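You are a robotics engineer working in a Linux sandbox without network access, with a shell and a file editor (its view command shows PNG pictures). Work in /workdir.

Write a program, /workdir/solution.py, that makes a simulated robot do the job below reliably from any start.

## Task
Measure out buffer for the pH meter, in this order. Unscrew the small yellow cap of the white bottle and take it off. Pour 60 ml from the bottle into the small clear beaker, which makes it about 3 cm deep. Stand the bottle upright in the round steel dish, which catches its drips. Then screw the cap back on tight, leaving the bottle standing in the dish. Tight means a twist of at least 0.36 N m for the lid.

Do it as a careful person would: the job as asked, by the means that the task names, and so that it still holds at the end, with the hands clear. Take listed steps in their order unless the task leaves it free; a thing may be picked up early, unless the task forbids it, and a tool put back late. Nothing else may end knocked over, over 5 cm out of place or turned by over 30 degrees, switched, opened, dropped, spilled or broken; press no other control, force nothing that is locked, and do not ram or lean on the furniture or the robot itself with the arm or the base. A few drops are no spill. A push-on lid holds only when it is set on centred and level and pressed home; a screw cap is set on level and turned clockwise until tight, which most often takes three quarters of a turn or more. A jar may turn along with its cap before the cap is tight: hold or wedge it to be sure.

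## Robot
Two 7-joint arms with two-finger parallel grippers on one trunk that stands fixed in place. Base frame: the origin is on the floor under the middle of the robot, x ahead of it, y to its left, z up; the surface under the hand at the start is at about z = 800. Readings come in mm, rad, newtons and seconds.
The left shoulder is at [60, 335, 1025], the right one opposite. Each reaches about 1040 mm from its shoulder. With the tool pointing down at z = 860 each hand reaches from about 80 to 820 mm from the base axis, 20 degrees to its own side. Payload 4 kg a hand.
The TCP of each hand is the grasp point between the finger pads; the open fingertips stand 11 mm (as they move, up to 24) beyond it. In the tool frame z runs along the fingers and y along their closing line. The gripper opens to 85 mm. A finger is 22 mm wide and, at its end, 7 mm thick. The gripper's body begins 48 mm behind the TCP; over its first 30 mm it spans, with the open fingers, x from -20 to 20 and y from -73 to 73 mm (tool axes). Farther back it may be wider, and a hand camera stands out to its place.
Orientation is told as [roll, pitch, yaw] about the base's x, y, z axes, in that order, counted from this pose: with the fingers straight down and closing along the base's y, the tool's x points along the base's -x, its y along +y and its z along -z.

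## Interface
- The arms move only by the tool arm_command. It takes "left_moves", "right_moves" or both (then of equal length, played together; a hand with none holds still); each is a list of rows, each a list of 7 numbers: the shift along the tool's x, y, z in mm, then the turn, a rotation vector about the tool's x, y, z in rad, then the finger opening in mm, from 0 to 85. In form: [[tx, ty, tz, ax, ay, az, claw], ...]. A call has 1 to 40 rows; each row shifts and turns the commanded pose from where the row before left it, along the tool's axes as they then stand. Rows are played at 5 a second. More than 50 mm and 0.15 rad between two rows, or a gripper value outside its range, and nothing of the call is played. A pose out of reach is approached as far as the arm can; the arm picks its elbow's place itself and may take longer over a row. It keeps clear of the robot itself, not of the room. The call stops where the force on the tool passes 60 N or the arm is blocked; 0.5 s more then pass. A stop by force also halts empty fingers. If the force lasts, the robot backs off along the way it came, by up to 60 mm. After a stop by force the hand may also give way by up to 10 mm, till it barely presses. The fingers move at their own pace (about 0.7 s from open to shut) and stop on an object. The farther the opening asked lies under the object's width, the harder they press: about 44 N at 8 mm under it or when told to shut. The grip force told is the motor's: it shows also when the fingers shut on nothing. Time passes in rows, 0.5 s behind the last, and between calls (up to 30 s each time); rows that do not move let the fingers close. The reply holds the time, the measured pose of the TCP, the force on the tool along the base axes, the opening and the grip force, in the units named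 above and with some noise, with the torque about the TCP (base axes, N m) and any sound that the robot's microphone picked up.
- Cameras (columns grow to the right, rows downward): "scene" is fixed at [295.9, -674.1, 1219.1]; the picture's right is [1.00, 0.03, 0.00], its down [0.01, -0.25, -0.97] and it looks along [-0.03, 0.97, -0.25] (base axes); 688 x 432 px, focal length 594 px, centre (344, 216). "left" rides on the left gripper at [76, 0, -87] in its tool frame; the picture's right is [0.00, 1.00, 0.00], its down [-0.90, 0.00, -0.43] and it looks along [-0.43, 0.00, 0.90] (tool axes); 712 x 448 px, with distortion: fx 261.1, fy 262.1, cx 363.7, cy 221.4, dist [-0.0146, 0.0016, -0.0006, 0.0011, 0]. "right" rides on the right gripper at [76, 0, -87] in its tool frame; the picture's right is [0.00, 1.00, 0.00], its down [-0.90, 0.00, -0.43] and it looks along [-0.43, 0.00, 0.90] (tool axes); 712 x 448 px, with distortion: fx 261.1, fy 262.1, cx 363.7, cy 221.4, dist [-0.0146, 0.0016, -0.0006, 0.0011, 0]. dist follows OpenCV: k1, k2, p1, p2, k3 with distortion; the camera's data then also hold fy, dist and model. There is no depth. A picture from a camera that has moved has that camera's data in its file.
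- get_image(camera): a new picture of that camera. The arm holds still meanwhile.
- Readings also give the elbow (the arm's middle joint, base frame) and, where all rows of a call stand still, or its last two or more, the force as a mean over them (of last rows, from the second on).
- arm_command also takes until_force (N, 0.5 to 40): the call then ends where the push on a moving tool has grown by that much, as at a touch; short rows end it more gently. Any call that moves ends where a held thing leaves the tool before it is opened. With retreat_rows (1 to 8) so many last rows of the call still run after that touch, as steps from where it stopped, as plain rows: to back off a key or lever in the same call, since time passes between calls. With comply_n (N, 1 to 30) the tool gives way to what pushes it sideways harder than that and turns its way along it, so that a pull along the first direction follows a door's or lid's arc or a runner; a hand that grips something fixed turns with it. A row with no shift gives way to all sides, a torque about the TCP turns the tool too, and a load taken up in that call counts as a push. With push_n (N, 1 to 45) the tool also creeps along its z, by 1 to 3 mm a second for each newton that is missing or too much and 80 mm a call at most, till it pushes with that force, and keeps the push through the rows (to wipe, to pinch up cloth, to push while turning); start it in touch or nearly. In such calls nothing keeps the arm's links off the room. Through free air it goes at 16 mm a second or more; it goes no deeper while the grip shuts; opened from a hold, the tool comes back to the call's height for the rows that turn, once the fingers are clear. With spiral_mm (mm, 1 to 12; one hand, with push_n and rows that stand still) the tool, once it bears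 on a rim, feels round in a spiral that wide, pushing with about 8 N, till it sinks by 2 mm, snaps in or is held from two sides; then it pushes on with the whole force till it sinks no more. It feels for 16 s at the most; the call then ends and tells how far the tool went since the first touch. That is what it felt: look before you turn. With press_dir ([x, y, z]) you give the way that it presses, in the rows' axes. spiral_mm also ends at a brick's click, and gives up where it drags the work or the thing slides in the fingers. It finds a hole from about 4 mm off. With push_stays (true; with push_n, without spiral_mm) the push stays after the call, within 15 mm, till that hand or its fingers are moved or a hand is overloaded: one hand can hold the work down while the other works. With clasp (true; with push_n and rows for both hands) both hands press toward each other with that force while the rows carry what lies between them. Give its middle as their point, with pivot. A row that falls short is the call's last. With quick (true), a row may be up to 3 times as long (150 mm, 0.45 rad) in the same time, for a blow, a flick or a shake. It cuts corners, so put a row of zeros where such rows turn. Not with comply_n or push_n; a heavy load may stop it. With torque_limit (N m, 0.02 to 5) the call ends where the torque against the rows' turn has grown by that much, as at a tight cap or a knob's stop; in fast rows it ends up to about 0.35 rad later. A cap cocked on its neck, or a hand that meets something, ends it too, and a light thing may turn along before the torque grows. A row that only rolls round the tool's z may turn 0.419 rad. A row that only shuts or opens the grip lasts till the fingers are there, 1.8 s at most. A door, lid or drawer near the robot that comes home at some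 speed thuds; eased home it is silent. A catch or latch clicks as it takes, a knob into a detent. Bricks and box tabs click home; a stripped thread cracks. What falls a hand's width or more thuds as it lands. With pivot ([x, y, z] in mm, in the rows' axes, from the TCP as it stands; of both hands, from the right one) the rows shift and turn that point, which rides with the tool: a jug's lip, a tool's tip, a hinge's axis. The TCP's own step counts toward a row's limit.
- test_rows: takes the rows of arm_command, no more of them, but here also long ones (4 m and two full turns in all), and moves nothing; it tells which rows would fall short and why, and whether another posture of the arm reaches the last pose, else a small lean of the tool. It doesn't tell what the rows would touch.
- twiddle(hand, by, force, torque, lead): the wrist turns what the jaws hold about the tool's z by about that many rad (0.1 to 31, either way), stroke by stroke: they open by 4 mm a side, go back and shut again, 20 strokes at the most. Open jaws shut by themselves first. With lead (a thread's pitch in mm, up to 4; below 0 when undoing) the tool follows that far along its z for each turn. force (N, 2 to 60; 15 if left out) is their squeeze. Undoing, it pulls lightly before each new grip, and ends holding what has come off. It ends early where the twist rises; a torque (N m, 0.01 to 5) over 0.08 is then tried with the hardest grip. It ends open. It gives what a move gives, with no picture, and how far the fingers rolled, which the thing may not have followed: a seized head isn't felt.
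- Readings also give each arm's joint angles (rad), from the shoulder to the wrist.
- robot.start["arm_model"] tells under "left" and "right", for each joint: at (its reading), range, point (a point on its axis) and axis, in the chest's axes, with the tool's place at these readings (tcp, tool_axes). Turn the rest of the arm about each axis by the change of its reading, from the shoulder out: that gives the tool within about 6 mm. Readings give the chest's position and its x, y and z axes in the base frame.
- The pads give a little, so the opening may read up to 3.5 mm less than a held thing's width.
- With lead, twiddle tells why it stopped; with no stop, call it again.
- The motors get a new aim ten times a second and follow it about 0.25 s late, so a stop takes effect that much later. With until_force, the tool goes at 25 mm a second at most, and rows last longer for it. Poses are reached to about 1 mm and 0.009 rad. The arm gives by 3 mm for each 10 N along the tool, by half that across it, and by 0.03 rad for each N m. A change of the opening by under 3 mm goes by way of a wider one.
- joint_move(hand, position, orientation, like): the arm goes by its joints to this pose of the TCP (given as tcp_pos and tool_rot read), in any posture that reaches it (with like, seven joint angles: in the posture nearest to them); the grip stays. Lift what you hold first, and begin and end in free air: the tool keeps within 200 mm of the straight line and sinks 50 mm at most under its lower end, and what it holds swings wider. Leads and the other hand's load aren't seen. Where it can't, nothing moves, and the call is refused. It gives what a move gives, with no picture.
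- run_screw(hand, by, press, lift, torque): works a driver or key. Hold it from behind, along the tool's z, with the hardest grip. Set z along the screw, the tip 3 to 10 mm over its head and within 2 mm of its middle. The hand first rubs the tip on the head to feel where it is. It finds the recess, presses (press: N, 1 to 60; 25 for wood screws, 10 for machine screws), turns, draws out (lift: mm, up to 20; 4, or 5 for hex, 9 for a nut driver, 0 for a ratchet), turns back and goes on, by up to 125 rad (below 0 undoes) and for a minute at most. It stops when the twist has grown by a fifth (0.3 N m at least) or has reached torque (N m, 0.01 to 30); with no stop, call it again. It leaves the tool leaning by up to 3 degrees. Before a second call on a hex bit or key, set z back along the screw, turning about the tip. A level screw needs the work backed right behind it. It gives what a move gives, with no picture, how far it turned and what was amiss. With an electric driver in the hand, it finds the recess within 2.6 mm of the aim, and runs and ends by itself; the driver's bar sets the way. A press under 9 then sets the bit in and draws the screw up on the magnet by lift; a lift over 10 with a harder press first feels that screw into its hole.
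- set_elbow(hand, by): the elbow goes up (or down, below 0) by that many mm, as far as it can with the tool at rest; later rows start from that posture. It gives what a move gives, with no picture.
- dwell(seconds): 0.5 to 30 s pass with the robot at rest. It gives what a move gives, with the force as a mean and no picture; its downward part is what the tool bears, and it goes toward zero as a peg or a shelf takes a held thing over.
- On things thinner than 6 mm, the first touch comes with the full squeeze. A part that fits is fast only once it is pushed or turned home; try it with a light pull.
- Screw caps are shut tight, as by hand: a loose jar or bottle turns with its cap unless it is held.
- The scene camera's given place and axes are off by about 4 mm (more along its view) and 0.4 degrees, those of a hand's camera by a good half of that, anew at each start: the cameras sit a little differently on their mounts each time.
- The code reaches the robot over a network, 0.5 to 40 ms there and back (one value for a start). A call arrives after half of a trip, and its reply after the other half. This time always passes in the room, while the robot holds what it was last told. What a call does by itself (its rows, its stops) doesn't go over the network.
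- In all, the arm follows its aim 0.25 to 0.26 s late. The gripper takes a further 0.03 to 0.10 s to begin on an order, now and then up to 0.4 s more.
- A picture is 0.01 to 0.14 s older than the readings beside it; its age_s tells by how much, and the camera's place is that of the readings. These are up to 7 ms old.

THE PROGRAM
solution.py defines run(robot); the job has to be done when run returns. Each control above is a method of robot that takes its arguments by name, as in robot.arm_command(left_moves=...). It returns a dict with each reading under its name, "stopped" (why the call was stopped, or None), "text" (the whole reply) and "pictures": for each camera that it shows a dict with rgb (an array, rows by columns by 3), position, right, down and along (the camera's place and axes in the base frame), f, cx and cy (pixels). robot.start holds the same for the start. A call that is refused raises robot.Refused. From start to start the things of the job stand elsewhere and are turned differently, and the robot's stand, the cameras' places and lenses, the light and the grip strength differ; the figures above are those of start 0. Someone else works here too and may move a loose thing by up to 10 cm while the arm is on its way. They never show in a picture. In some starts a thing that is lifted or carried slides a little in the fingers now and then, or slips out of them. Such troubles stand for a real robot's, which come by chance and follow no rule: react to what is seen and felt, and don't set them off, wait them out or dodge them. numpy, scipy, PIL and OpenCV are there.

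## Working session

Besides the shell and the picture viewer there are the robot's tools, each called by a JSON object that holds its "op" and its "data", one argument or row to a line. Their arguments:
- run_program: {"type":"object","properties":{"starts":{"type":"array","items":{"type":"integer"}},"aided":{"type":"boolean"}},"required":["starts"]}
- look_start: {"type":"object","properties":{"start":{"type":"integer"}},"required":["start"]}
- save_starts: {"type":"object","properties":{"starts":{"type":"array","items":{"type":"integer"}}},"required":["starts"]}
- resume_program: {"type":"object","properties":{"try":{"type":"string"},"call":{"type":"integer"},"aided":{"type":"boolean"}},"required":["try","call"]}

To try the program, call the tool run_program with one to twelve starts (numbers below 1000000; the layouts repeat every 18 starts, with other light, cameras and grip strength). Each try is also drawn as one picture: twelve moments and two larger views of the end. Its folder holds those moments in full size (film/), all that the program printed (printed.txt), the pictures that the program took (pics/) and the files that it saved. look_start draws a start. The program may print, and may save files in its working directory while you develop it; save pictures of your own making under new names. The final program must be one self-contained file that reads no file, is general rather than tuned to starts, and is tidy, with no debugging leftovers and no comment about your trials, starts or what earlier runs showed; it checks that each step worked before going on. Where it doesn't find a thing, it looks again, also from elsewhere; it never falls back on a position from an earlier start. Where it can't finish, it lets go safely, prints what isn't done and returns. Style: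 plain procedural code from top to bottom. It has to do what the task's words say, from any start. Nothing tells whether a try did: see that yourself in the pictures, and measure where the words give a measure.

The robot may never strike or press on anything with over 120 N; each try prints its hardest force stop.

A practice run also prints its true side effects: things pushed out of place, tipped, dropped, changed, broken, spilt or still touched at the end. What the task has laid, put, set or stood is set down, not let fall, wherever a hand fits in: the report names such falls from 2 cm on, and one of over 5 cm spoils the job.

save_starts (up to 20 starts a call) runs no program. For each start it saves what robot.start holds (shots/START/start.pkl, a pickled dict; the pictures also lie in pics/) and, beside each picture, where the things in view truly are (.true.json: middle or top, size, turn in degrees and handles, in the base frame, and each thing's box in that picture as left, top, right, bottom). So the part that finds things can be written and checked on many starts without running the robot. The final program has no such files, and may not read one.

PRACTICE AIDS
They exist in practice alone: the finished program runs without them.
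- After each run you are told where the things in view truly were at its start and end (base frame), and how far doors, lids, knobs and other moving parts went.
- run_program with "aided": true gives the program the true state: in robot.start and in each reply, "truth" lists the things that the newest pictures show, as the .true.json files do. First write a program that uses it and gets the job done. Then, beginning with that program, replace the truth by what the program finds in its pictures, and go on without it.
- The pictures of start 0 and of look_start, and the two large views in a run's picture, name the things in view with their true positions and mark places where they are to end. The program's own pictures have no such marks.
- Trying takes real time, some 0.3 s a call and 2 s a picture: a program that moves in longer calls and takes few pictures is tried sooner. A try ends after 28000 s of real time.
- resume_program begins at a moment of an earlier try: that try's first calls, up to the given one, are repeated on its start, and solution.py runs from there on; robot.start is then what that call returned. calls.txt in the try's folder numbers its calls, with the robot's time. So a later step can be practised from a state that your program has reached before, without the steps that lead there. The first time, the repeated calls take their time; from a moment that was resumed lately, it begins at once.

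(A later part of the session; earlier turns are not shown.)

{"op": "run_program", "data": {
  "starts": [8,10,12,13,14,15,16,17],
  "aided": true
}}

```text
start 8: the program ran to its end; ended at 369 s after 163 calls; force stops 0; side effects: none; picture: runs/013_start8/film.png
truly, at the start (base frame, mm): buffer bottle middle [483.0, -207.0, 894.0], turned 156.0 degrees; beaker middle [533.0, -457.0, 835.0], turned 141.0 degrees; catch dish middle [380.0, 331.0, 823.0], turned -168.0 degrees; lid middle [483.0, -207.0, 983.0], turned 156.0 degrees; leather tab middle [590.0, -330.0, 802.0], turned -90.0 degrees; brass eyelet middle [600.0, -220.0, 802.0], turned 90.0 degrees
truly, at the end (base frame, mm): buffer bottle middle [379.0, 332.0, 898.0], turned -170.0 degrees; beaker middle [533.0, -457.0, 835.0], turned 141.0 degrees; catch dish middle [380.0, 331.0, 823.0], turned -168.0 degrees; lid middle [379.0, 332.0, 987.0], turned 172.0 degrees; shoulder pad middle [640.0, 213.0, 806.0]; shade card middle [630.0, 410.0, 802.0], turned -90.0 degrees; shoulder pad middle [640.0, 23.0, 806.0]; calibration tile middle [620.0, 540.0, 806.0], turned 90.0 degrees; needle detector power switch middle [817.0, 294.0, 867.0], turned to -7.0 degrees (shut -7.0, open 7.0)
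truly, parts that move: hardness tester power switch turns from -7 (shut) to 7 (open) degrees: -7 at the start, -7 to -7 on the way, -7 at the end; eyelet press ram slides from 0 (shut) to 42 (open) mm: -0 at the start, -0 to -0 on the way, -0 at the end; hardness tester head slides from 0 (shut) to 70 (open) mm: 68.9 at the start, 68.9 to 68.9 on the way, 68.9 at the end; needle detector sense dial turns from 0 (shut) to 60 (open) degrees: 0 at the start, 0 to 0 on the way, 0 at the end; eyelet press lever turns from 0 (shut) to 70 (open) degrees: -0 at the start, -0 to -0 on the way, -0 at the end; needle detector power switch turns from -7 (shut) to 7 (open) degrees: -7 at the start, -7 to -7 on the way, -7 at the end
[0] t=0.0 survey
[8] t=7.8 grip_bottle
   [24] t=27.4 held_at [  0.2   -0.   109.63] open 78.9 tilt 0
[24] t=27.4 unscrew_cap
[24] t=27.4 stand_on_bench
   [44] twiddle dz 8.6  -4.904 strokes: 3 stopped: it has come off its thread and i
[45] t=71.4 lay_cap_down
[52] t=94.5 pour
78.0:0 79.0:0 80.0:0 81.0:0 82.0:7 82.0:17 82.0:19 82.4:27 82.4:39 82.4:43 82.4:46 82.8:50 82.8:53 82.8:56 83.2:57 83.2:60 poured 60.99575513912193
WEIGHED {'full': np.float64(4.635), 'rest': np.float64(4.0600000000000005)} 58.613659531090654 seen 60.99575513912193
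[117] t=257.3 stand_in_dish
[136] t=282.4 pick_up_cap
[147] t=295.4 set_cap_on
   [151] held_cap [ 1.85 -0.45 19.71] tilt 0
cap touches at [ 0.5  -0.52 13.67] [ 0.09  1.9  19.71]
   [155] t=321.8 arm_command stopped=stopped in row 3 (left hand): it sank and bears again, or is held from two  []
[155] t=321.8 screw_cap_on
   [156] twiddle dz -2.3  4.241 strokes: 4 stopped: the twist at the wrist rose to th
   [159] cap_gap -0.3913007649703455
[159] t=362.4 release_bottle
Done: about 61 ml poured, and the bottle stands capped in the dish

start 10: the program ran to its end; ended at 342 s after 144 calls; force stops 0; side effects: none; picture: runs/013_start10/film.png
truly, at the start (base frame, mm): buffer bottle middle [303.0, -142.0, 894.0], turned -153.0 degrees; beaker middle [528.0, -268.0, 835.0], turned 83.0 degrees; catch dish middle [425.0, 242.0, 823.0], turned -45.0 degrees; lid middle [303.0, -142.0, 983.0], turned -153.0 degrees; brass eyelet middle [600.0, -220.0, 802.0], turned 90.0 degrees; leather tab middle [590.0, -330.0, 802.0], turned -90.0 degrees; brass eyelet middle [600.0, -130.0, 802.0], turned 90.0 degrees; brass eyelet middle [630.0, -175.0, 802.0], turned 90.0 degrees; leather tab middle [660.0, -330.0, 802.0], turned -90.0 degrees; shoulder pad middle [640.0, 23.0, 806.0]
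truly, at the end (base frame, mm): buffer bottle middle [424.0, 247.0, 898.0], turned -171.0 degrees; beaker middle [528.0, -268.0, 835.0], turned 83.0 degrees; catch dish middle [425.0, 242.0, 823.0], turned -45.0 degrees; lid middle [424.0, 247.0, 987.0], turned -154.0 degrees; shoulder pad middle [640.0, 213.0, 806.0]; shoulder pad middle [640.0, 23.0, 806.0]; needle detector sense dial middle [809.0, 89.0, 872.0], turned to 0.0 degrees (shut 0.0, open 60.0); shade card middle [630.0, 410.0, 802.0], turned -90.0 degrees; brass eyelet middle [600.0, -130.0, 802.0], turned 90.0 degrees; needle detector power switch middle [817.0, 294.0, 867.0], turned to -7.0 degrees (shut -7.0, open 7.0)
truly, parts that move: eyelet press ram slides from 0 (shut) to 42 (open) mm: -0 at the start, -0 to -0 on the way, -0 at the end; needle detector sense dial turns from 0 (shut) to 60 (open) degrees: 0 at the start, 0 to 0 on the way, 0 at the end; needle detector power switch turns from -7 (shut) to 7 (open) degrees: -7 at the start, -7 to -7 on the way, -7 at the end
[0] t=0.0 survey
[8] t=9.6 grip_bottle
   [25] t=32.4 held_at [  0.81   0.   108.84] open 78.7 tilt 0
[25] t=32.4 unscrew_cap
   [31] twiddle dz 8.9  -5.079 strokes: 3 stopped: it has come off its thread and i
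[32] t=62.8 lay_cap_down
[39] t=86.0 pour
78.0:0 79.0:0 80.0:0 81.0:2 82.0:10 82.0:20 82.0:29 82.0:32 82.4:39 82.4:45 82.4:48 82.4:53 82.4:58 poured 57.74411976273897
WEIGHED {'full': np.float64(4.655), 'rest': np.float64(4.055)} 61.16207951070342 seen 57.74411976273897
[96] t=244.1 stand_in_dish
   [115] t=267.1 held_at [  0.17   0.   109.58] open 77.3 tilt 0
[115] t=267.1 pick_up_cap
[127] t=280.2 set_cap_on
cap touches at [ 0.14 -1.02 12.25] [-0.27 -0.44 21.01]
   [136] t=295.2 arm_command stopped=stopped in row 3 (left hand): it sank and bears again, or is held from two  []
[136] t=295.2 screw_cap_on
   [137] twiddle dz -2.3  4.241 strokes: 4 stopped: the twist at the wrist rose to th
   [140] cap_gap -0.7542542185700449
[140] t=335.6 release_bottle
Done: about 58 ml poured, and the bottle stands capped in the dish

start 12: the program ran to its end; ended at 419 s after 214 calls; force stops 0; side effects: none; picture: runs/013_start12/film.png
truly, at the start (base frame, mm): buffer bottle middle [302.0, -289.0, 894.0], turned -7.0 degrees; beaker middle [475.0, -429.0, 835.0], turned -161.0 degrees; catch dish middle [453.0, 32.0, 823.0], turned -89.0 degrees; lid middle [302.0, -289.0, 983.0], turned -7.0 degrees; brass eyelet middle [600.0, -80.0, 802.0], turned 90.0 degrees; shoulder pad middle [640.0, 73.0, 806.0]; brass eyelet middle [630.0, -125.0, 802.0], turned 90.0 degrees; brass eyelet middle [600.0, -170.0, 802.0], turned 90.0 degrees; tread block middle [630.0, -500.0, 806.0], turned -95.0 degrees; tread block middle [630.0, -410.0, 806.0], turned -87.0 degrees; lot card middle [620.0, -630.0, 801.0], turned -180.0 degrees; eyelet press ram middle [820.0, -170.0, 937.0], slid to -0.0 (shut 0.0, open 42.0)
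truly, at the end (base frame, mm): buffer bottle middle [453.0, 36.0, 898.0], turned 3.0 degrees; beaker middle [475.0, -429.0, 835.0], turned -161.0 degrees; catch dish middle [453.0, 32.0, 823.0], turned -89.0 degrees; lid middle [453.0, 36.0, 987.0], turned -50.0 degrees; brass eyelet middle [600.0, -80.0, 802.0], turned 90.0 degrees; brass eyelet middle [630.0, -125.0, 802.0], turned 90.0 degrees; brass eyelet middle [600.0, -170.0, 802.0], turned 90.0 degrees; shoulder pad middle [640.0, 73.0, 806.0]; leather tab middle [590.0, -280.0, 802.0], turned -90.0 degrees; eyelet press ram middle [820.0, -170.0, 937.0], slid to -0.0 (shut 0.0, open 42.0); leather tab middle [660.0, -280.0, 802.0], turned -90.0 degrees; needle detector sense dial middle [809.0, 139.0, 872.0], turned to 0.0 degrees (shut 0.0, open 60.0); shoulder pad middle [640.0, 263.0, 806.0]
truly, parts that move: eyelet press ram slides from 0 (shut) to 42 (open) mm: -0 at the start, -0 to -0 on the way, -0 at the end; needle detector sense dial turns from 0 (shut) to 60 (open) degrees: 0 at the start, 0 to 0 on the way, 0 at the end; hardness tester head slides from 0 (shut) to 70 (open) mm: 68.9 at the start, 68.9 to 68.9 on the way, 68.9 at the end; eyelet press lever turns from 0 (shut) to 70 (open) degrees: -0 at the start, -0 to -0 on the way, -0 at the end
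[0] t=0.0 survey
[8] t=21.1 grip_bottle
   [27] t=43.4 held_at [  0.66   0.   108.6 ] open 77.6 tilt 0
[27] t=43.4 unscrew_cap
[27] t=43.4 stand_on_bench
Trouble: the bottle has left the fingers
[28] t=45.5 recover
   [29] MOVED buffer bottle [303.0, -288.0, 919.0] [311.0, -293.0, 894.0] L [399.7, 479.4, 1161.0] R [302.4, -290.7, 1002.8]
[32] t=52.8 grip_bottle
[51] t=70.5 unscrew_cap
[51] t=70.5 stand_on_bench
   [70] twiddle dz 8.2  -4.904 strokes: 3 stopped: it has come off its thread and i
[71] t=114.3 lay_cap_down
[78] t=137.4 pour
   [79] slip at 139.7 L [368.8, 211.3, 1159.6] R [320.0, -187.3, 1005.3] ['stopped in row 7 (right hand): the held thing left the tool; the commanded pose is now the measured one']
Trouble: stopped in row 7 (right hand): the held thing left the tool; the commanded pose is now the measured one
[79] t=139.7 recover
[83] t=145.6 grip_bottle
[103] t=164.0 pour
78.0:0 79.0:0 80.0:0 81.0:2 82.0:13 82.0:24 82.0:31 82.0:40 82.0:42 82.4:45 82.4:48 82.8:54 82.8:55 82.8:56 83.2:58 poured 63.82729067276449
WEIGHED {'full': np.float64(4.67), 'rest': np.float64(4.025)} 65.74923547400608 seen 63.82729067276449
[166] t=325.8 stand_in_dish
[185] t=345.9 pick_up_cap
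[197] t=357.6 set_cap_on
cap touches at [ 0.37 -0.42 12.31] [ 2.02  1.48 22.23]
   [206] t=372.4 arm_command stopped=stopped in row 3 (left hand): it sank and bears again, or is held from two  []
[206] t=372.4 screw_cap_on
   [207] twiddle dz -3.3  4.241 strokes: 4 stopped: the twist at the wrist rose to th
   [210] cap_gap -0.6409517688305166
[210] t=412.9 release_bottle
Done: about 64 ml poured, and the bottle stands capped in the dish

start 13: the program ran to its end; ended at 345 s after 148 calls; force stops 0; side effects: none; picture: runs/013_start13/film.png
truly, at the start (base frame, mm): buffer bottle middle [516.0, 160.0, 894.0], turned 14.0 degrees; beaker middle [341.0, 33.0, 835.0], turned -94.0 degrees; catch dish middle [394.0, 453.0, 823.0], turned -83.0 degrees; lid middle [516.0, 160.0, 983.0], turned 14.0 degrees; calibration tile middle [620.0, 540.0, 806.0], turned 90.0 degrees; shade card middle [630.0, 410.0, 802.0], turned -90.0 degrees; shoulder pad middle [640.0, 23.0, 806.0]; colour meter read button middle [826.0, 510.0, 1006.0], slid to -0.0 (shut 0.0, open 3.0); brass eyelet middle [600.0, -130.0, 802.0], turned 90.0 degrees; colour meter power switch middle [825.0, 582.0, 1005.0], turned to -7.0 degrees (shut -7.0, open 7.0); plated coupon middle [640.0, 660.0, 802.0], turned -90.0 degrees; brass eyelet middle [630.0, -175.0, 802.0], turned 90.0 degrees; shoulder pad middle [640.0, 213.0, 806.0]; brass eyelet middle [600.0, -220.0, 802.0], turned 90.0 degrees
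truly, at the end (base frame, mm): buffer bottle middle [393.0, 452.0, 898.0], turned 21.0 degrees; beaker middle [341.0, 33.0, 835.0], turned -94.0 degrees; catch dish middle [394.0, 453.0, 823.0], turned -83.0 degrees; lid middle [393.0, 452.0, 987.0], turned -15.0 degrees; shade card middle [630.0, 410.0, 802.0], turned -90.0 degrees; shoulder pad middle [640.0, 213.0, 806.0]; calibration tile middle [620.0, 540.0, 806.0], turned 90.0 degrees
truly, parts that move: colour meter read button slides from 0 (shut) to 3 (open) mm: -0 at the start, -0 to -0 on the way, -0 at the end; colour meter power switch turns from -7 (shut) to 7 (open) degrees: -7 at the start, -7 to -7 on the way, -7 at the end; needle detector sense dial turns from 0 (shut) to 60 (open) degrees: 0 at the start, 0 to 0 on the way, 0 at the end; needle detector power switch turns from -7 (shut) to 7 (open) degrees: -7 at the start, -7 to -7 on the way, -7 at the end; plating gauge power switch turns from -7 (shut) to 7 (open) degrees: -7 at the start, -7 to -7 on the way, -7 at the end; bag sealer seconds dial turns from 0 (shut) to 120 (open) degrees: 0 at the start, 0 to 0 on the way, 0 at the end
[0] t=0.0 survey
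[8] t=21.2 grip_bottle
   [23] t=39.2 held_at [ -1.34  -0.   110.09] open 79.3 tilt 0
[23] t=39.2 unscrew_cap
   [30] twiddle dz 7.9  -5.428 strokes: 3 stopped: it has come off its thread and i
[31] t=68.6 lay_cap_down
[38] t=91.7 pour
78.0:0 79.0:0 80.0:0 81.0:0 82.0:8 82.0:16 82.4:22 82.4:32 82.4:39 82.4:44 82.4:44 82.8:46 82.8:50 83.2:57 poured 58.5894123555732
WEIGHED {'full': np.float64(4.615), 'rest': np.float64(4.0649999999999995)} 56.06523955147816 seen 58.5894123555732
[99] t=252.1 stand_in_dish
[118] t=274.6 pick_up_cap
[130] t=286.3 set_cap_on
cap touches at [ 0.63  0.16 14.52] [ 0.16  2.19 21.59]
   [140] t=298.3 arm_command stopped=stopped in row 3 (left hand): it sank and bears again, or is held from two  []
[140] t=298.3 screw_cap_on
   [141] twiddle dz -1.4  4.241 strokes: 4 stopped: the twist at the wrist rose to th
   [144] cap_gap -0.8434263121069666
[144] t=338.9 release_bottle
Done: about 59 ml poured, and the bottle stands capped in the dish

start 14: the program ran to its end; ended at 339 s after 147 calls; force stops 0; side effects: none; picture: runs/013_start14/film.png
truly, at the start (base frame, mm): buffer bottle middle [448.0, 78.0, 894.0], turned 166.0 degrees; beaker middle [489.0, -256.0, 835.0], turned 159.0 degrees; catch dish middle [405.0, 389.0, 823.0], turned 50.0 degrees; lid middle [448.0, 78.0, 983.0], turned 166.0 degrees; brass eyelet middle [650.0, -130.0, 802.0], turned 90.0 degrees; brass eyelet middle [650.0, -220.0, 802.0], turned 90.0 degrees; brass eyelet middle [680.0, -175.0, 802.0], turned 90.0 degrees; leather tab middle [640.0, -330.0, 802.0], turned -90.0 degrees; shoulder pad middle [690.0, 23.0, 806.0]; leather tab middle [710.0, -330.0, 802.0], turned -90.0 degrees
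truly, at the end (base frame, mm): buffer bottle middle [405.0, 392.0, 898.0], turned 159.0 degrees; beaker middle [489.0, -256.0, 835.0], turned 159.0 degrees; catch dish middle [405.0, 389.0, 823.0], turned 49.0 degrees; lid middle [405.0, 392.0, 988.0], turned 128.0 degrees; shoulder pad middle [690.0, 213.0, 806.0]; shade card middle [680.0, 410.0, 802.0], turned -90.0 degrees; calibration tile middle [670.0, 540.0, 806.0], turned 90.0 degrees
truly, parts that move: eyelet press ram slides from 0 (shut) to 42 (open) mm: -0 at the start, -0 to -0 on the way, -0 at the end; needle detector sense dial turns from 0 (shut) to 60 (open) degrees: 0 at the start, 0 to 0 on the way, 0 at the end; plating gauge power switch turns from -7 (shut) to 7 (open) degrees: -7 at the start, -7 to -7 on the way, -7 at the end; colour meter read button slides from 0 (shut) to 3 (open) mm: -0 at the start, -0 to -0 on the way, -0 at the end; colour meter power switch turns from -7 (shut) to 7 (open) degrees: -7 at the start, -7 to -7 on the way, -7 at the end; needle detector power switch turns from -7 (shut) to 7 (open) degrees: -7 at the start, -7 to -7 on the way, -7 at the end
[0] t=0.0 survey
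[8] t=8.9 grip_bottle
   [29] t=31.6 held_at [  0.97   0.   106.88] open 78.9 tilt 0
[29] t=31.6 unscrew_cap
   [35] twiddle dz 8.1  -5.428 strokes: 3 stopped: it has come off its thread and i
[36] t=61.5 lay_cap_down
   [38] held_cap [-1.96 -0.46 19.64] tilt 0
[43] t=84.1 pour
78.0:0 79.0:0 80.0:0 81.0:0 82.0:9 82.0:23 82.0:31 82.0:41 82.0:44 82.0:47 82.4:47 82.4:56 poured 57.61284080751024
WEIGHED {'full': np.float64(4.65), 'rest': np.float64(4.140000000000001)} 51.98776758409784 seen 57.61284080751024
[99] t=244.2 stand_in_dish
   [109] t=257.8 held_at [  6.3    0.   109.31] open 78.2 tilt 2
   [118] t=267.2 held_at [ -0.85   0.   110.54] open 77.7 tilt 0
[118] t=267.2 pick_up_cap
[129] t=277.6 set_cap_on
   [133] held_cap [ 3.26 -0.01 20.57] tilt 0
cap touches at [-0.41  0.31 12.48] [ 0.31  3.29 20.56]
   [139] t=292.1 arm_command stopped=stopped in row 3 (left hand): it sank and bears again, or is held from two  []
[139] t=292.1 screw_cap_on
   [140] twiddle dz -2.2  4.503 strokes: 4 stopped: the twist at the wrist rose to th
   [143] cap_gap -0.6796296000504254
[143] t=332.9 release_bottle
Done: about 58 ml poured, and the bottle stands capped in the dish

start 15: the program ran to its end; ended at 329 s after 149 calls; force stops 0; side effects: none; picture: runs/013_start15/film.png
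truly, at the start (base frame, mm): buffer bottle middle [487.0, -78.0, 894.0], turned -44.0 degrees; beaker middle [288.0, -144.0, 835.0], turned 157.0 degrees; catch dish middle [445.0, 164.0, 823.0], turned -64.0 degrees; lid middle [487.0, -78.0, 983.0], turned -44.0 degrees; brass eyelet middle [600.0, -180.0, 802.0], turned 90.0 degrees; brass eyelet middle [600.0, -270.0, 802.0], turned 90.0 degrees; brass eyelet middle [630.0, -225.0, 802.0], turned 90.0 degrees; leather tab middle [590.0, -380.0, 802.0], turned -90.0 degrees; shoulder pad middle [640.0, -27.0, 806.0]
truly, at the end (base frame, mm): buffer bottle middle [440.0, 180.0, 898.0], turned -25.0 degrees; beaker middle [288.0, -144.0, 835.0], turned 157.0 degrees; catch dish middle [445.0, 164.0, 823.0], turned -64.0 degrees; lid middle [440.0, 180.0, 987.0], turned -116.0 degrees; shoulder pad middle [640.0, 163.0, 806.0]; shoulder pad middle [640.0, -27.0, 806.0]; needle detector sense dial middle [809.0, 39.0, 872.0], turned to 0.0 degrees (shut 0.0, open 60.0); brass eyelet middle [600.0, -180.0, 802.0], turned 90.0 degrees; shade card middle [630.0, 360.0, 802.0], turned -90.0 degrees; needle detector power switch middle [817.0, 244.0, 867.0], turned to -7.0 degrees (shut -7.0, open 7.0); brass eyelet middle [630.0, -225.0, 802.0], turned 90.0 degrees
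truly, parts that move: eyelet press ram slides from 0 (shut) to 42 (open) mm: -0 at the start, -0 to -0 on the way, -0 at the end; needle detector sense dial turns from 0 (shut) to 60 (open) degrees: 0 at the start, 0 to 0 on the way, 0 at the end; needle detector power switch turns from -7 (shut) to 7 (open) degrees: -7 at the start, -7 to -7 on the way, -7 at the end; colour meter read button slides from 0 (shut) to 3 (open) mm: -0 at the start, -0 to -0 on the way, -0 at the end; colour meter power switch turns from -7 (shut) to 7 (open) degrees: -7 at the start, -7 to -7 on the way, -7 at the end; plating gauge power switch turns from -7 (shut) to 7 (open) degrees: -7 at the start, -7 to -7 on the way, -7 at the end
[0] t=0.0 survey
[8] t=8.3 grip_bottle
   [24] t=27.5 held_at [ -0.21   0.   109.21] open 78.2 tilt 0
[24] t=27.5 unscrew_cap
   [30] twiddle dz 9.1  -4.904 strokes: 3 stopped: it has come off its thread and i
[31] t=56.2 lay_cap_down
[38] t=77.4 pour
   [44] t=87.9 held_at [  4.18  -0.   114.09] open 76.5 tilt 3
78.0:0 79.0:0 80.0:0 81.0:0 82.0:13 82.0:24 82.0:30 82.0:38 82.0:41 82.0:43 82.4:45 82.4:49 82.8:49 82.8:54 83.2:57 poured 62.425984912455974
WEIGHED {'full': np.float64(4.63), 'rest': np.float64(4.085)} 55.55555555555555 seen 62.425984912455974
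[101] t=240.2 stand_in_dish
   [104] t=245.6 held_at [  6.19  -0.   119.74] open 76.5 tilt 4
   [108] t=250.1 held_at [  8.57  -0.   122.68] open 76.5 tilt 5
   [120] t=263.2 held_at [ -0.47  -0.   108.87] open 76.9 tilt 0
[120] t=263.2 pick_up_cap
[133] t=275.0 set_cap_on
cap touches at [-0.51  0.29  7.94] [-0.15  0.06 21.73]
   [141] t=289.8 arm_command stopped=stopped in row 3 (left hand): it sank and bears again, or is held from two  []
[141] t=289.8 screw_cap_on
   [142] twiddle dz -1.9  4.381 strokes: 4 stopped: the twist at the wrist rose to th
   [145] cap_gap -0.8199448052924097
[145] t=323.4 release_bottle
Done: about 62 ml poured, and the bottle stands capped in the dish

start 16: the program ran to its end; ended at 360 s after 166 calls; force stops 0; side effects: none; picture: runs/013_start16/film.png
truly, at the start (base frame, mm): buffer bottle middle [367.0, -278.0, 894.0], turned -157.0 degrees; beaker middle [492.0, -262.0, 835.0], turned 2.0 degrees; catch dish middle [419.0, 172.0, 823.0], turned -172.0 degrees; lid middle [367.0, -278.0, 983.0], turned -157.0 degrees; shoulder pad middle [690.0, 23.0, 806.0]; brass eyelet middle [650.0, -130.0, 802.0], turned 90.0 degrees; shoulder pad middle [690.0, 213.0, 806.0]; brass eyelet middle [680.0, -175.0, 802.0], turned 90.0 degrees; needle detector sense dial middle [859.0, 89.0, 872.0], turned to 0.0 degrees (shut 0.0, open 60.0); brass eyelet middle [650.0, -220.0, 802.0], turned 90.0 degrees; eyelet press ram middle [870.0, -220.0, 937.0], slid to -0.0 (shut 0.0, open 42.0)
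truly, at the end (base frame, mm): buffer bottle middle [411.0, 183.0, 898.0], turned -142.0 degrees; beaker middle [492.0, -262.0, 835.0], turned 2.0 degrees; catch dish middle [419.0, 172.0, 823.0], turned -173.0 degrees; lid middle [411.0, 183.0, 987.0], turned 149.0 degrees; shoulder pad middle [690.0, 23.0, 806.0]; shoulder pad middle [690.0, 213.0, 806.0]; brass eyelet middle [650.0, -130.0, 802.0], turned 90.0 degrees; brass eyelet middle [680.0, -175.0, 802.0], turned 90.0 degrees
truly, parts that move: needle detector sense dial turns from 0 (shut) to 60 (open) degrees: 0 at the start, 0 to 0 on the way, 0 at the end; eyelet press ram slides from 0 (shut) to 42 (open) mm: -0 at the start, -0 to -0 on the way, -0 at the end; needle detector power switch turns from -7 (shut) to 7 (open) degrees: -7 at the start, -7 to -7 on the way, -7 at the end; colour meter read button slides from 0 (shut) to 3 (open) mm: -0 at the start, -0 to -0 on the way, -0 at the end; colour meter power switch turns from -7 (shut) to 7 (open) degrees: -7 at the start, -7 to -7 on the way, -7 at the end
[0] t=0.0 survey
[8] t=22.1 grip_bottle
   [24] t=41.9 held_at [ -0.53  -0.   109.76] open 77.7 tilt 0
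[24] t=41.9 unscrew_cap
[24] t=41.9 stand_on_bench
   [28] t=45.6 held_at [  3.03  -0.   114.04] open 76.6 tilt 2
   [37] t=56.1 held_at [ -1.32  -0.   110.44] open 76.8 tilt 0
   [45] twiddle dz 9.0  -4.904 strokes: 3 stopped: it has come off its thread and i
[46] t=86.8 lay_cap_down
   [48] held_cap [ 0.66  0.52 17.19] tilt 0
[53] t=107.7 pour
78.0:0 79.0:0 80.0:0 81.0:0 82.0:5 82.0:12 82.4:20 82.4:27 82.4:36 82.4:41 82.4:45 82.8:46 82.8:50 83.2:52 83.2:56 83.2:62 poured 63.5322568726919
WEIGHED {'full': np.float64(4.65), 'rest': np.float64(4.025)} 63.71049949031601 seen 63.5322568726919
[118] t=267.6 stand_in_dish
   [121] t=272.4 held_at [  2.61  -0.   116.25] open 76.8 tilt 2
   [125] t=276.4 held_at [  4.3   -0.   123.26] open 76.8 tilt 3
   [128] t=278.6 held_at [  5.37  -0.   126.87] open 76.8 tilt 4
   [137] t=289.2 held_at [ -0.59  -0.   109.26] open 76.7 tilt 0
[137] t=289.2 pick_up_cap
[149] t=300.2 set_cap_on
cap touches at [ 0.9  -0.1  14.37] [ 0.23  0.65 21.47]
   [158] t=314.3 arm_command stopped=stopped in row 3 (left hand): it sank and bears again, or is held from two  []
[158] t=314.3 screw_cap_on
   [159] twiddle dz -2.5  4.241 strokes: 4 stopped: the twist at the wrist rose to th
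   [162] cap_gap -0.7521699750529346
[162] t=354.2 release_bottle
Done: about 64 ml poured, and the bottle stands capped in the dish

start 17: the program ran to its end; ended at 341 s after 153 calls; force stops 0; side effects: none; picture: runs/013_start17/film.png
truly, at the start (base frame, mm): buffer bottle middle [372.0, -71.0, 894.0], turned -12.0 degrees; beaker middle [423.0, -290.0, 835.0], turned 150.0 degrees; catch dish middle [470.0, 106.0, 823.0], turned -13.0 degrees; lid middle [372.0, -71.0, 983.0], turned -12.0 degrees
truly, at the end (base frame, mm): buffer bottle middle [469.0, 113.0, 898.0], turned -27.0 degrees; beaker middle [423.0, -290.0, 835.0], turned 150.0 degrees; catch dish middle [470.0, 106.0, 823.0], turned -13.0 degrees; lid middle [469.0, 113.0, 987.0], turned -39.0 degrees; shoulder pad middle [690.0, 23.0, 806.0]; brass eyelet middle [650.0, -130.0, 802.0], turned 90.0 degrees; brass eyelet middle [680.0, -175.0, 802.0], turned 90.0 degrees; shoulder pad middle [690.0, 213.0, 806.0]; brass eyelet middle [650.0, -220.0, 802.0], turned 90.0 degrees; needle detector sense dial middle [859.0, 89.0, 872.0], turned to 0.0 degrees (shut 0.0, open 60.0)
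truly, parts that move: needle detector sense dial turns from 0 (shut) to 60 (open) degrees: 0 at the start, 0 to 0 on the way, 0 at the end; needle detector power switch turns from -7 (shut) to 7 (open) degrees: -7 at the start, -7 to -7 on the way, -7 at the end
[0] t=0.0 survey
[8] t=11.4 grip_bottle
   [30] t=37.5 held_at [  1.64   0.   108.39] open 78.9 tilt 0
[30] t=37.5 unscrew_cap
   [37] twiddle dz 9.0  -5.428 strokes: 3 stopped: it has come off its thread and i
[38] t=68.7 lay_cap_down
[45] t=91.5 pour
78.0:0 79.0:0 80.0:0 81.0:0 82.0:11 82.0:21 82.0:28 82.0:32 82.4:38 82.4:44 82.4:48 82.4:50 82.8:51 82.8:60 poured 61.77248807246029
WEIGHED {'full': np.float64(4.665), 'rest': np.float64(4.05)} 62.69113149847097 seen 61.77248807246029
[105] t=250.8 stand_in_dish
   [112] t=258.7 held_at [  5.84   0.   109.49] open 77.2 tilt 2
   [124] t=270.5 held_at [  0.22   0.   109.74] open 76.8 tilt 0
[124] t=270.5 pick_up_cap
[137] t=282.1 set_cap_on
   [140] held_cap [ 3.32  0.25 21.94] tilt 1
cap touches at [-1.27 -0.47 12.86] [ 2.56  2.2  21.94]
   [145] t=295.0 arm_command stopped=stopped in row 3 (left hand): it sank and bears again, or is held from two  []
[145] t=295.0 screw_cap_on
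   [146] twiddle dz -2.0  4.241 strokes: 4 stopped: the twist at the wrist rose to th
   [149] cap_gap -0.8264820592579636
[149] t=335.3 release_bottle
Done: about 62 ml poured, and the bottle stands capped in the dish
```

```bash
cd /workdir && cp dev/main.py dev/main_013.py && grep -n -i -B3 -A6 "left the tool\|dropp" runs/004_start5/printed.txt | cut -c1-220 | head -50; tail -n 12 runs/004_start5/calls.txt; cat dev/tl.py | head -20
```

```text
45-chest position: [0.2, 0.0, 1024.9]
46-chest axes: [[1.0, 0.0, -0.0001], [0.0, 1.0, 0.0], [0.0001, 0.0, 1.0]]
47-heard: thud
48:stopped (left hand): the held thing left the tool; the commanded pose is now the measured one
49-move left t=177.8 err [-0.654 -0.47  -0.7  ] [-0.003  0.001  0.001] q [2.52, -1.45, 1.976, 2.262, 0.49, -0.349, 1.14] F [0.1, 0.2, 0.2] open 0.0
50-dwell 30 208.4 [0.05, 0.03, -4.64] [0.04, -0.16, -0.03]
51-move right t=209.5 err [-0.004 -0.216  0.359] [-0.002 -0.002  0.   ] q [-0.695, 1.29, -0.888, 1.571, -0.339, 1.333, 1.265] F [0.1, 0.2, -4.9] open 78.4
52-TH 53
53-dwell 15 225.1 [0.0, -0.04, -4.68] [0.0, -0.14, 0.01]
54-{'name': 'beaker', 'centre': [497.0, -146.0, 835.0], 'size': [52.0, 52.0, 70.0], 'yaw': 160.0, 'tilt': 0, 'foot_top_z': [800.0, 870.0]} {'name': 'buffer bottle', 'centre': [415.0, -167.0, 904.0], 'size': [80.0, 80.0, 
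90 359.1 s get_image
91 359.1 s get_image
92 360.3 s arm_command
93 360.3 s get_image
94 375.9 s dwell
95 375.9 s get_image
96 375.9 s get_image
97 377.0 s arm_command
98 377.1 s get_image
99 392.6 s dwell
100 392.6 s get_image
101 392.6 s get_image
from D import *
import os
R=sys.argv[1]
last={}
for f in sorted(glob.glob(R+'/s[0-9]*.pkl')):
    d=pickle.load(open(f,'rb'))
    for k in ('lid','beaker','catch dish','buffer bottle'):
        t=d['true'].get(k)
        if t is None: continue
        v=(tuple(t['centre']),t.get('tilt'))
        if k not in last or np.abs(np.subtract(v[0],last[k][0])).max()>1.5 or v[1]!=last[k][1]:
            print(os.path.basename(f),d['S']['t'],k,v,t.get('yaw'),'L',d['S']['left_tcp_pos'],'R',d['S']['right_tcp_pos'],d['where'][-4:])
            last[k]=v
```

View /workdir/runs/013_start16/film.png

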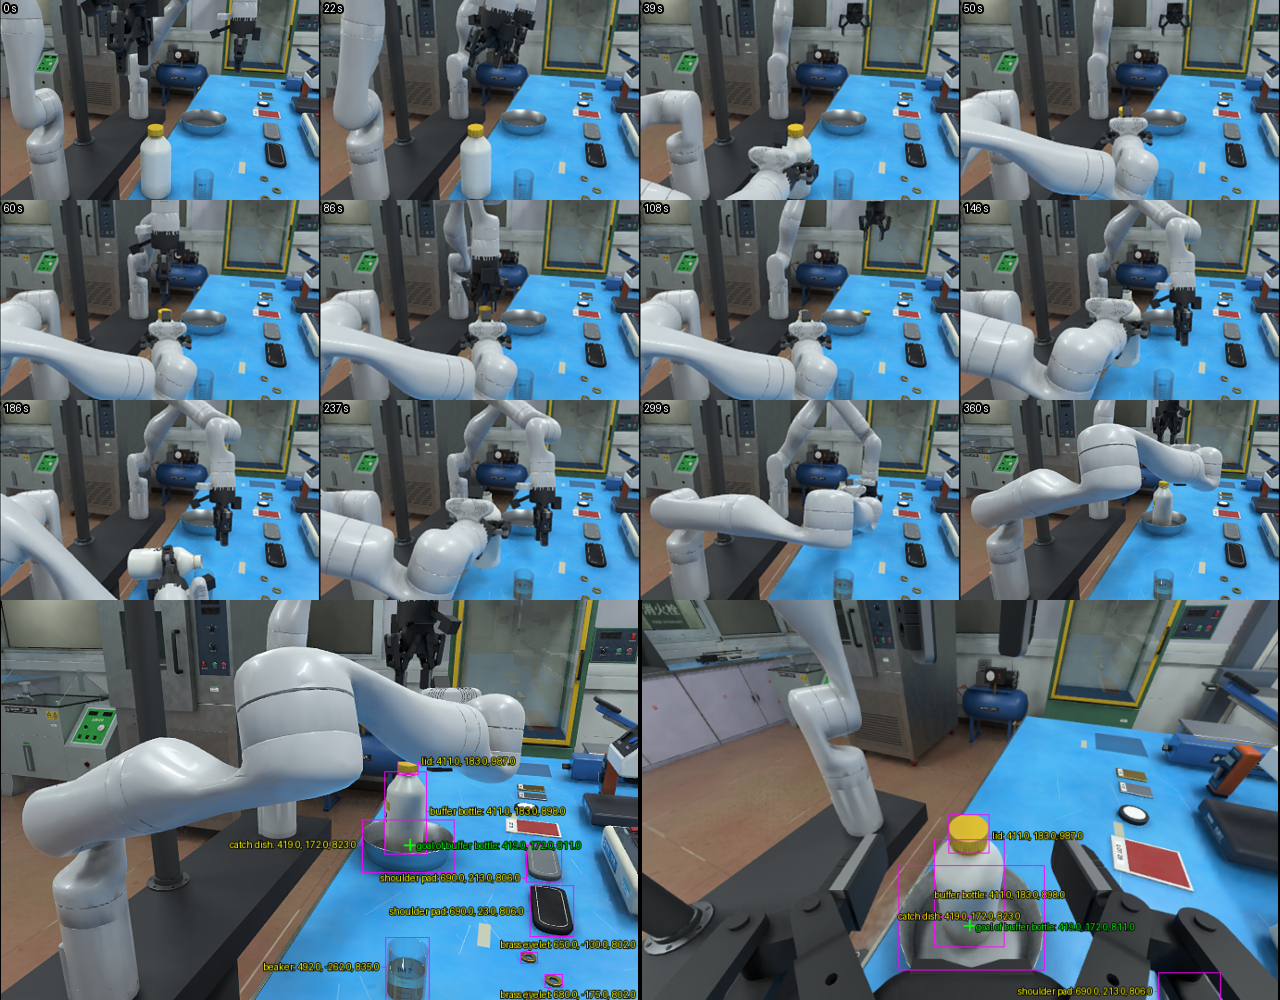

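```bash
cd /workdir && sed -n 1,32p runs/004_start5/printed.txt | cut -c1-200; sed -n 25,50p runs/004_start5/calls.txt | tr '\n' ';'
```

```text
move left t=92.2 err [ 0.   0.2 -0.2] [0.001 0.001 0.002] q [1.068, 0.572, 0.775, 1.295, -0.387, 1.422, -2.679] F [-0.3, -0.1, 0.2] open 39.1
move left t=93.2 err [0.6 0.4 0.1] [0.001 0.001 0.002] q [1.052, 0.553, 0.78, 1.189, -0.374, 1.538, -2.702] F [-0.5, 0.0, -1.1] open 39.1
move left t=94.6 err [ 0.1 -0.8  0.9] [-0.001  0.001 -0.   ] q [0.906, 0.358, 0.829, 1.344, -0.258, 1.546, -2.463] F [0.1, -0.6, 0.6] open 39.1
move right t=96.5 err [-0.1 -0.6  0.1] [-0.    -0.     0.002] q [-0.489, 1.197, -1.25, 1.649, -0.323, 0.757, 1.763] F [-0.3, 0.0, -4.4] open 78.4
dwell 30 127.0 [0.04, 0.0, -4.7] [0.03, 0.0, 0.01]
dwell 30 157.5 [0.02, 0.03, -4.67] [-0.01, 0.05, -0.01]
move right t=159.8 err [-1.179 -1.8    0.9  ] [ 0.002  0.003 -0.   ] q [-0.826, 1.206, -1.237, 1.593, -0.234, 1.133, 1.805] F [0.7, -0.1, -4.8] open 78.4
t: 164.3
left_tcp_pos: [473.5, 176.2, 1099.9]
left_tool_rot: [0.007, 0.0, -0.784]
left_ft_force: [0.3, 0.3, -0.8]
left_moment: [0.0, -0.03, 0.04]
left_opening: 39.1
left_grip_force: 55.0
left_joint angles: [0.908, 0.36, 0.829, 1.342, -0.258, 1.546, -2.464]
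left_elbow: [158.0, 216.3, 1415.6]
right_tcp_pos: [429.1, -163.0, 913.9]
right_tool_rot: [-1.346, 0.674, -2.534]
right_ft_force: [-0.4, 0.3, -4.8]
right_moment: [0.01, -0.17, -0.02]
right_opening: 78.4
right_grip_force: 54.3
right_joint angles: [-0.698, 1.283, -0.906, 1.573, -0.328, 1.314, 1.299]
right_elbow: [362.8, -594.9, 1149.2]
right joints allow a turn about the tool's z of: [5.061, -2.967]
chest position: [0.2, 0.0, 1024.9]
chest axes: [[1.0, 0.0, -0.0001], [0.0, 1.0, 0.0], [0.0001, 0.0, 1.0]]
t: 176.7
left_tcp_pos: [462.9, -20.5, 1009.6]
left_tool_rot: [0.01, 1.307, 1.843]
left_ft_force: [0.1, 1.0, 0.8]
left_moment: [0.02, 0.01, 0.03]
25 92.5 s twiddle;26 92.6 s get_image;27 92.6 s get_image;28 91.2 s get_image;29 92.2 s arm_command;30 92.2 s get_image;31 92.2 s get_image;32 93.2 s arm_command;33 93.2 s get_image;34 93.2 s get_image;35 94.6 s arm_command;36 96.5 s arm_command;37 127.0 s dwell;38 157.5 s dwell;39 159.8 s arm_command;40 164.3 s arm_command;41 176.7 s joint_move;42 177.8 s arm_command;43 177.8 s get_image;44 177.8 s get_image;45 177.9 s get_image;46 208.4 s dwell;47 209.5 s arm_command;48 209.6 s get_image;49 225.1 s dwell;50 225.1 s get_image;
```

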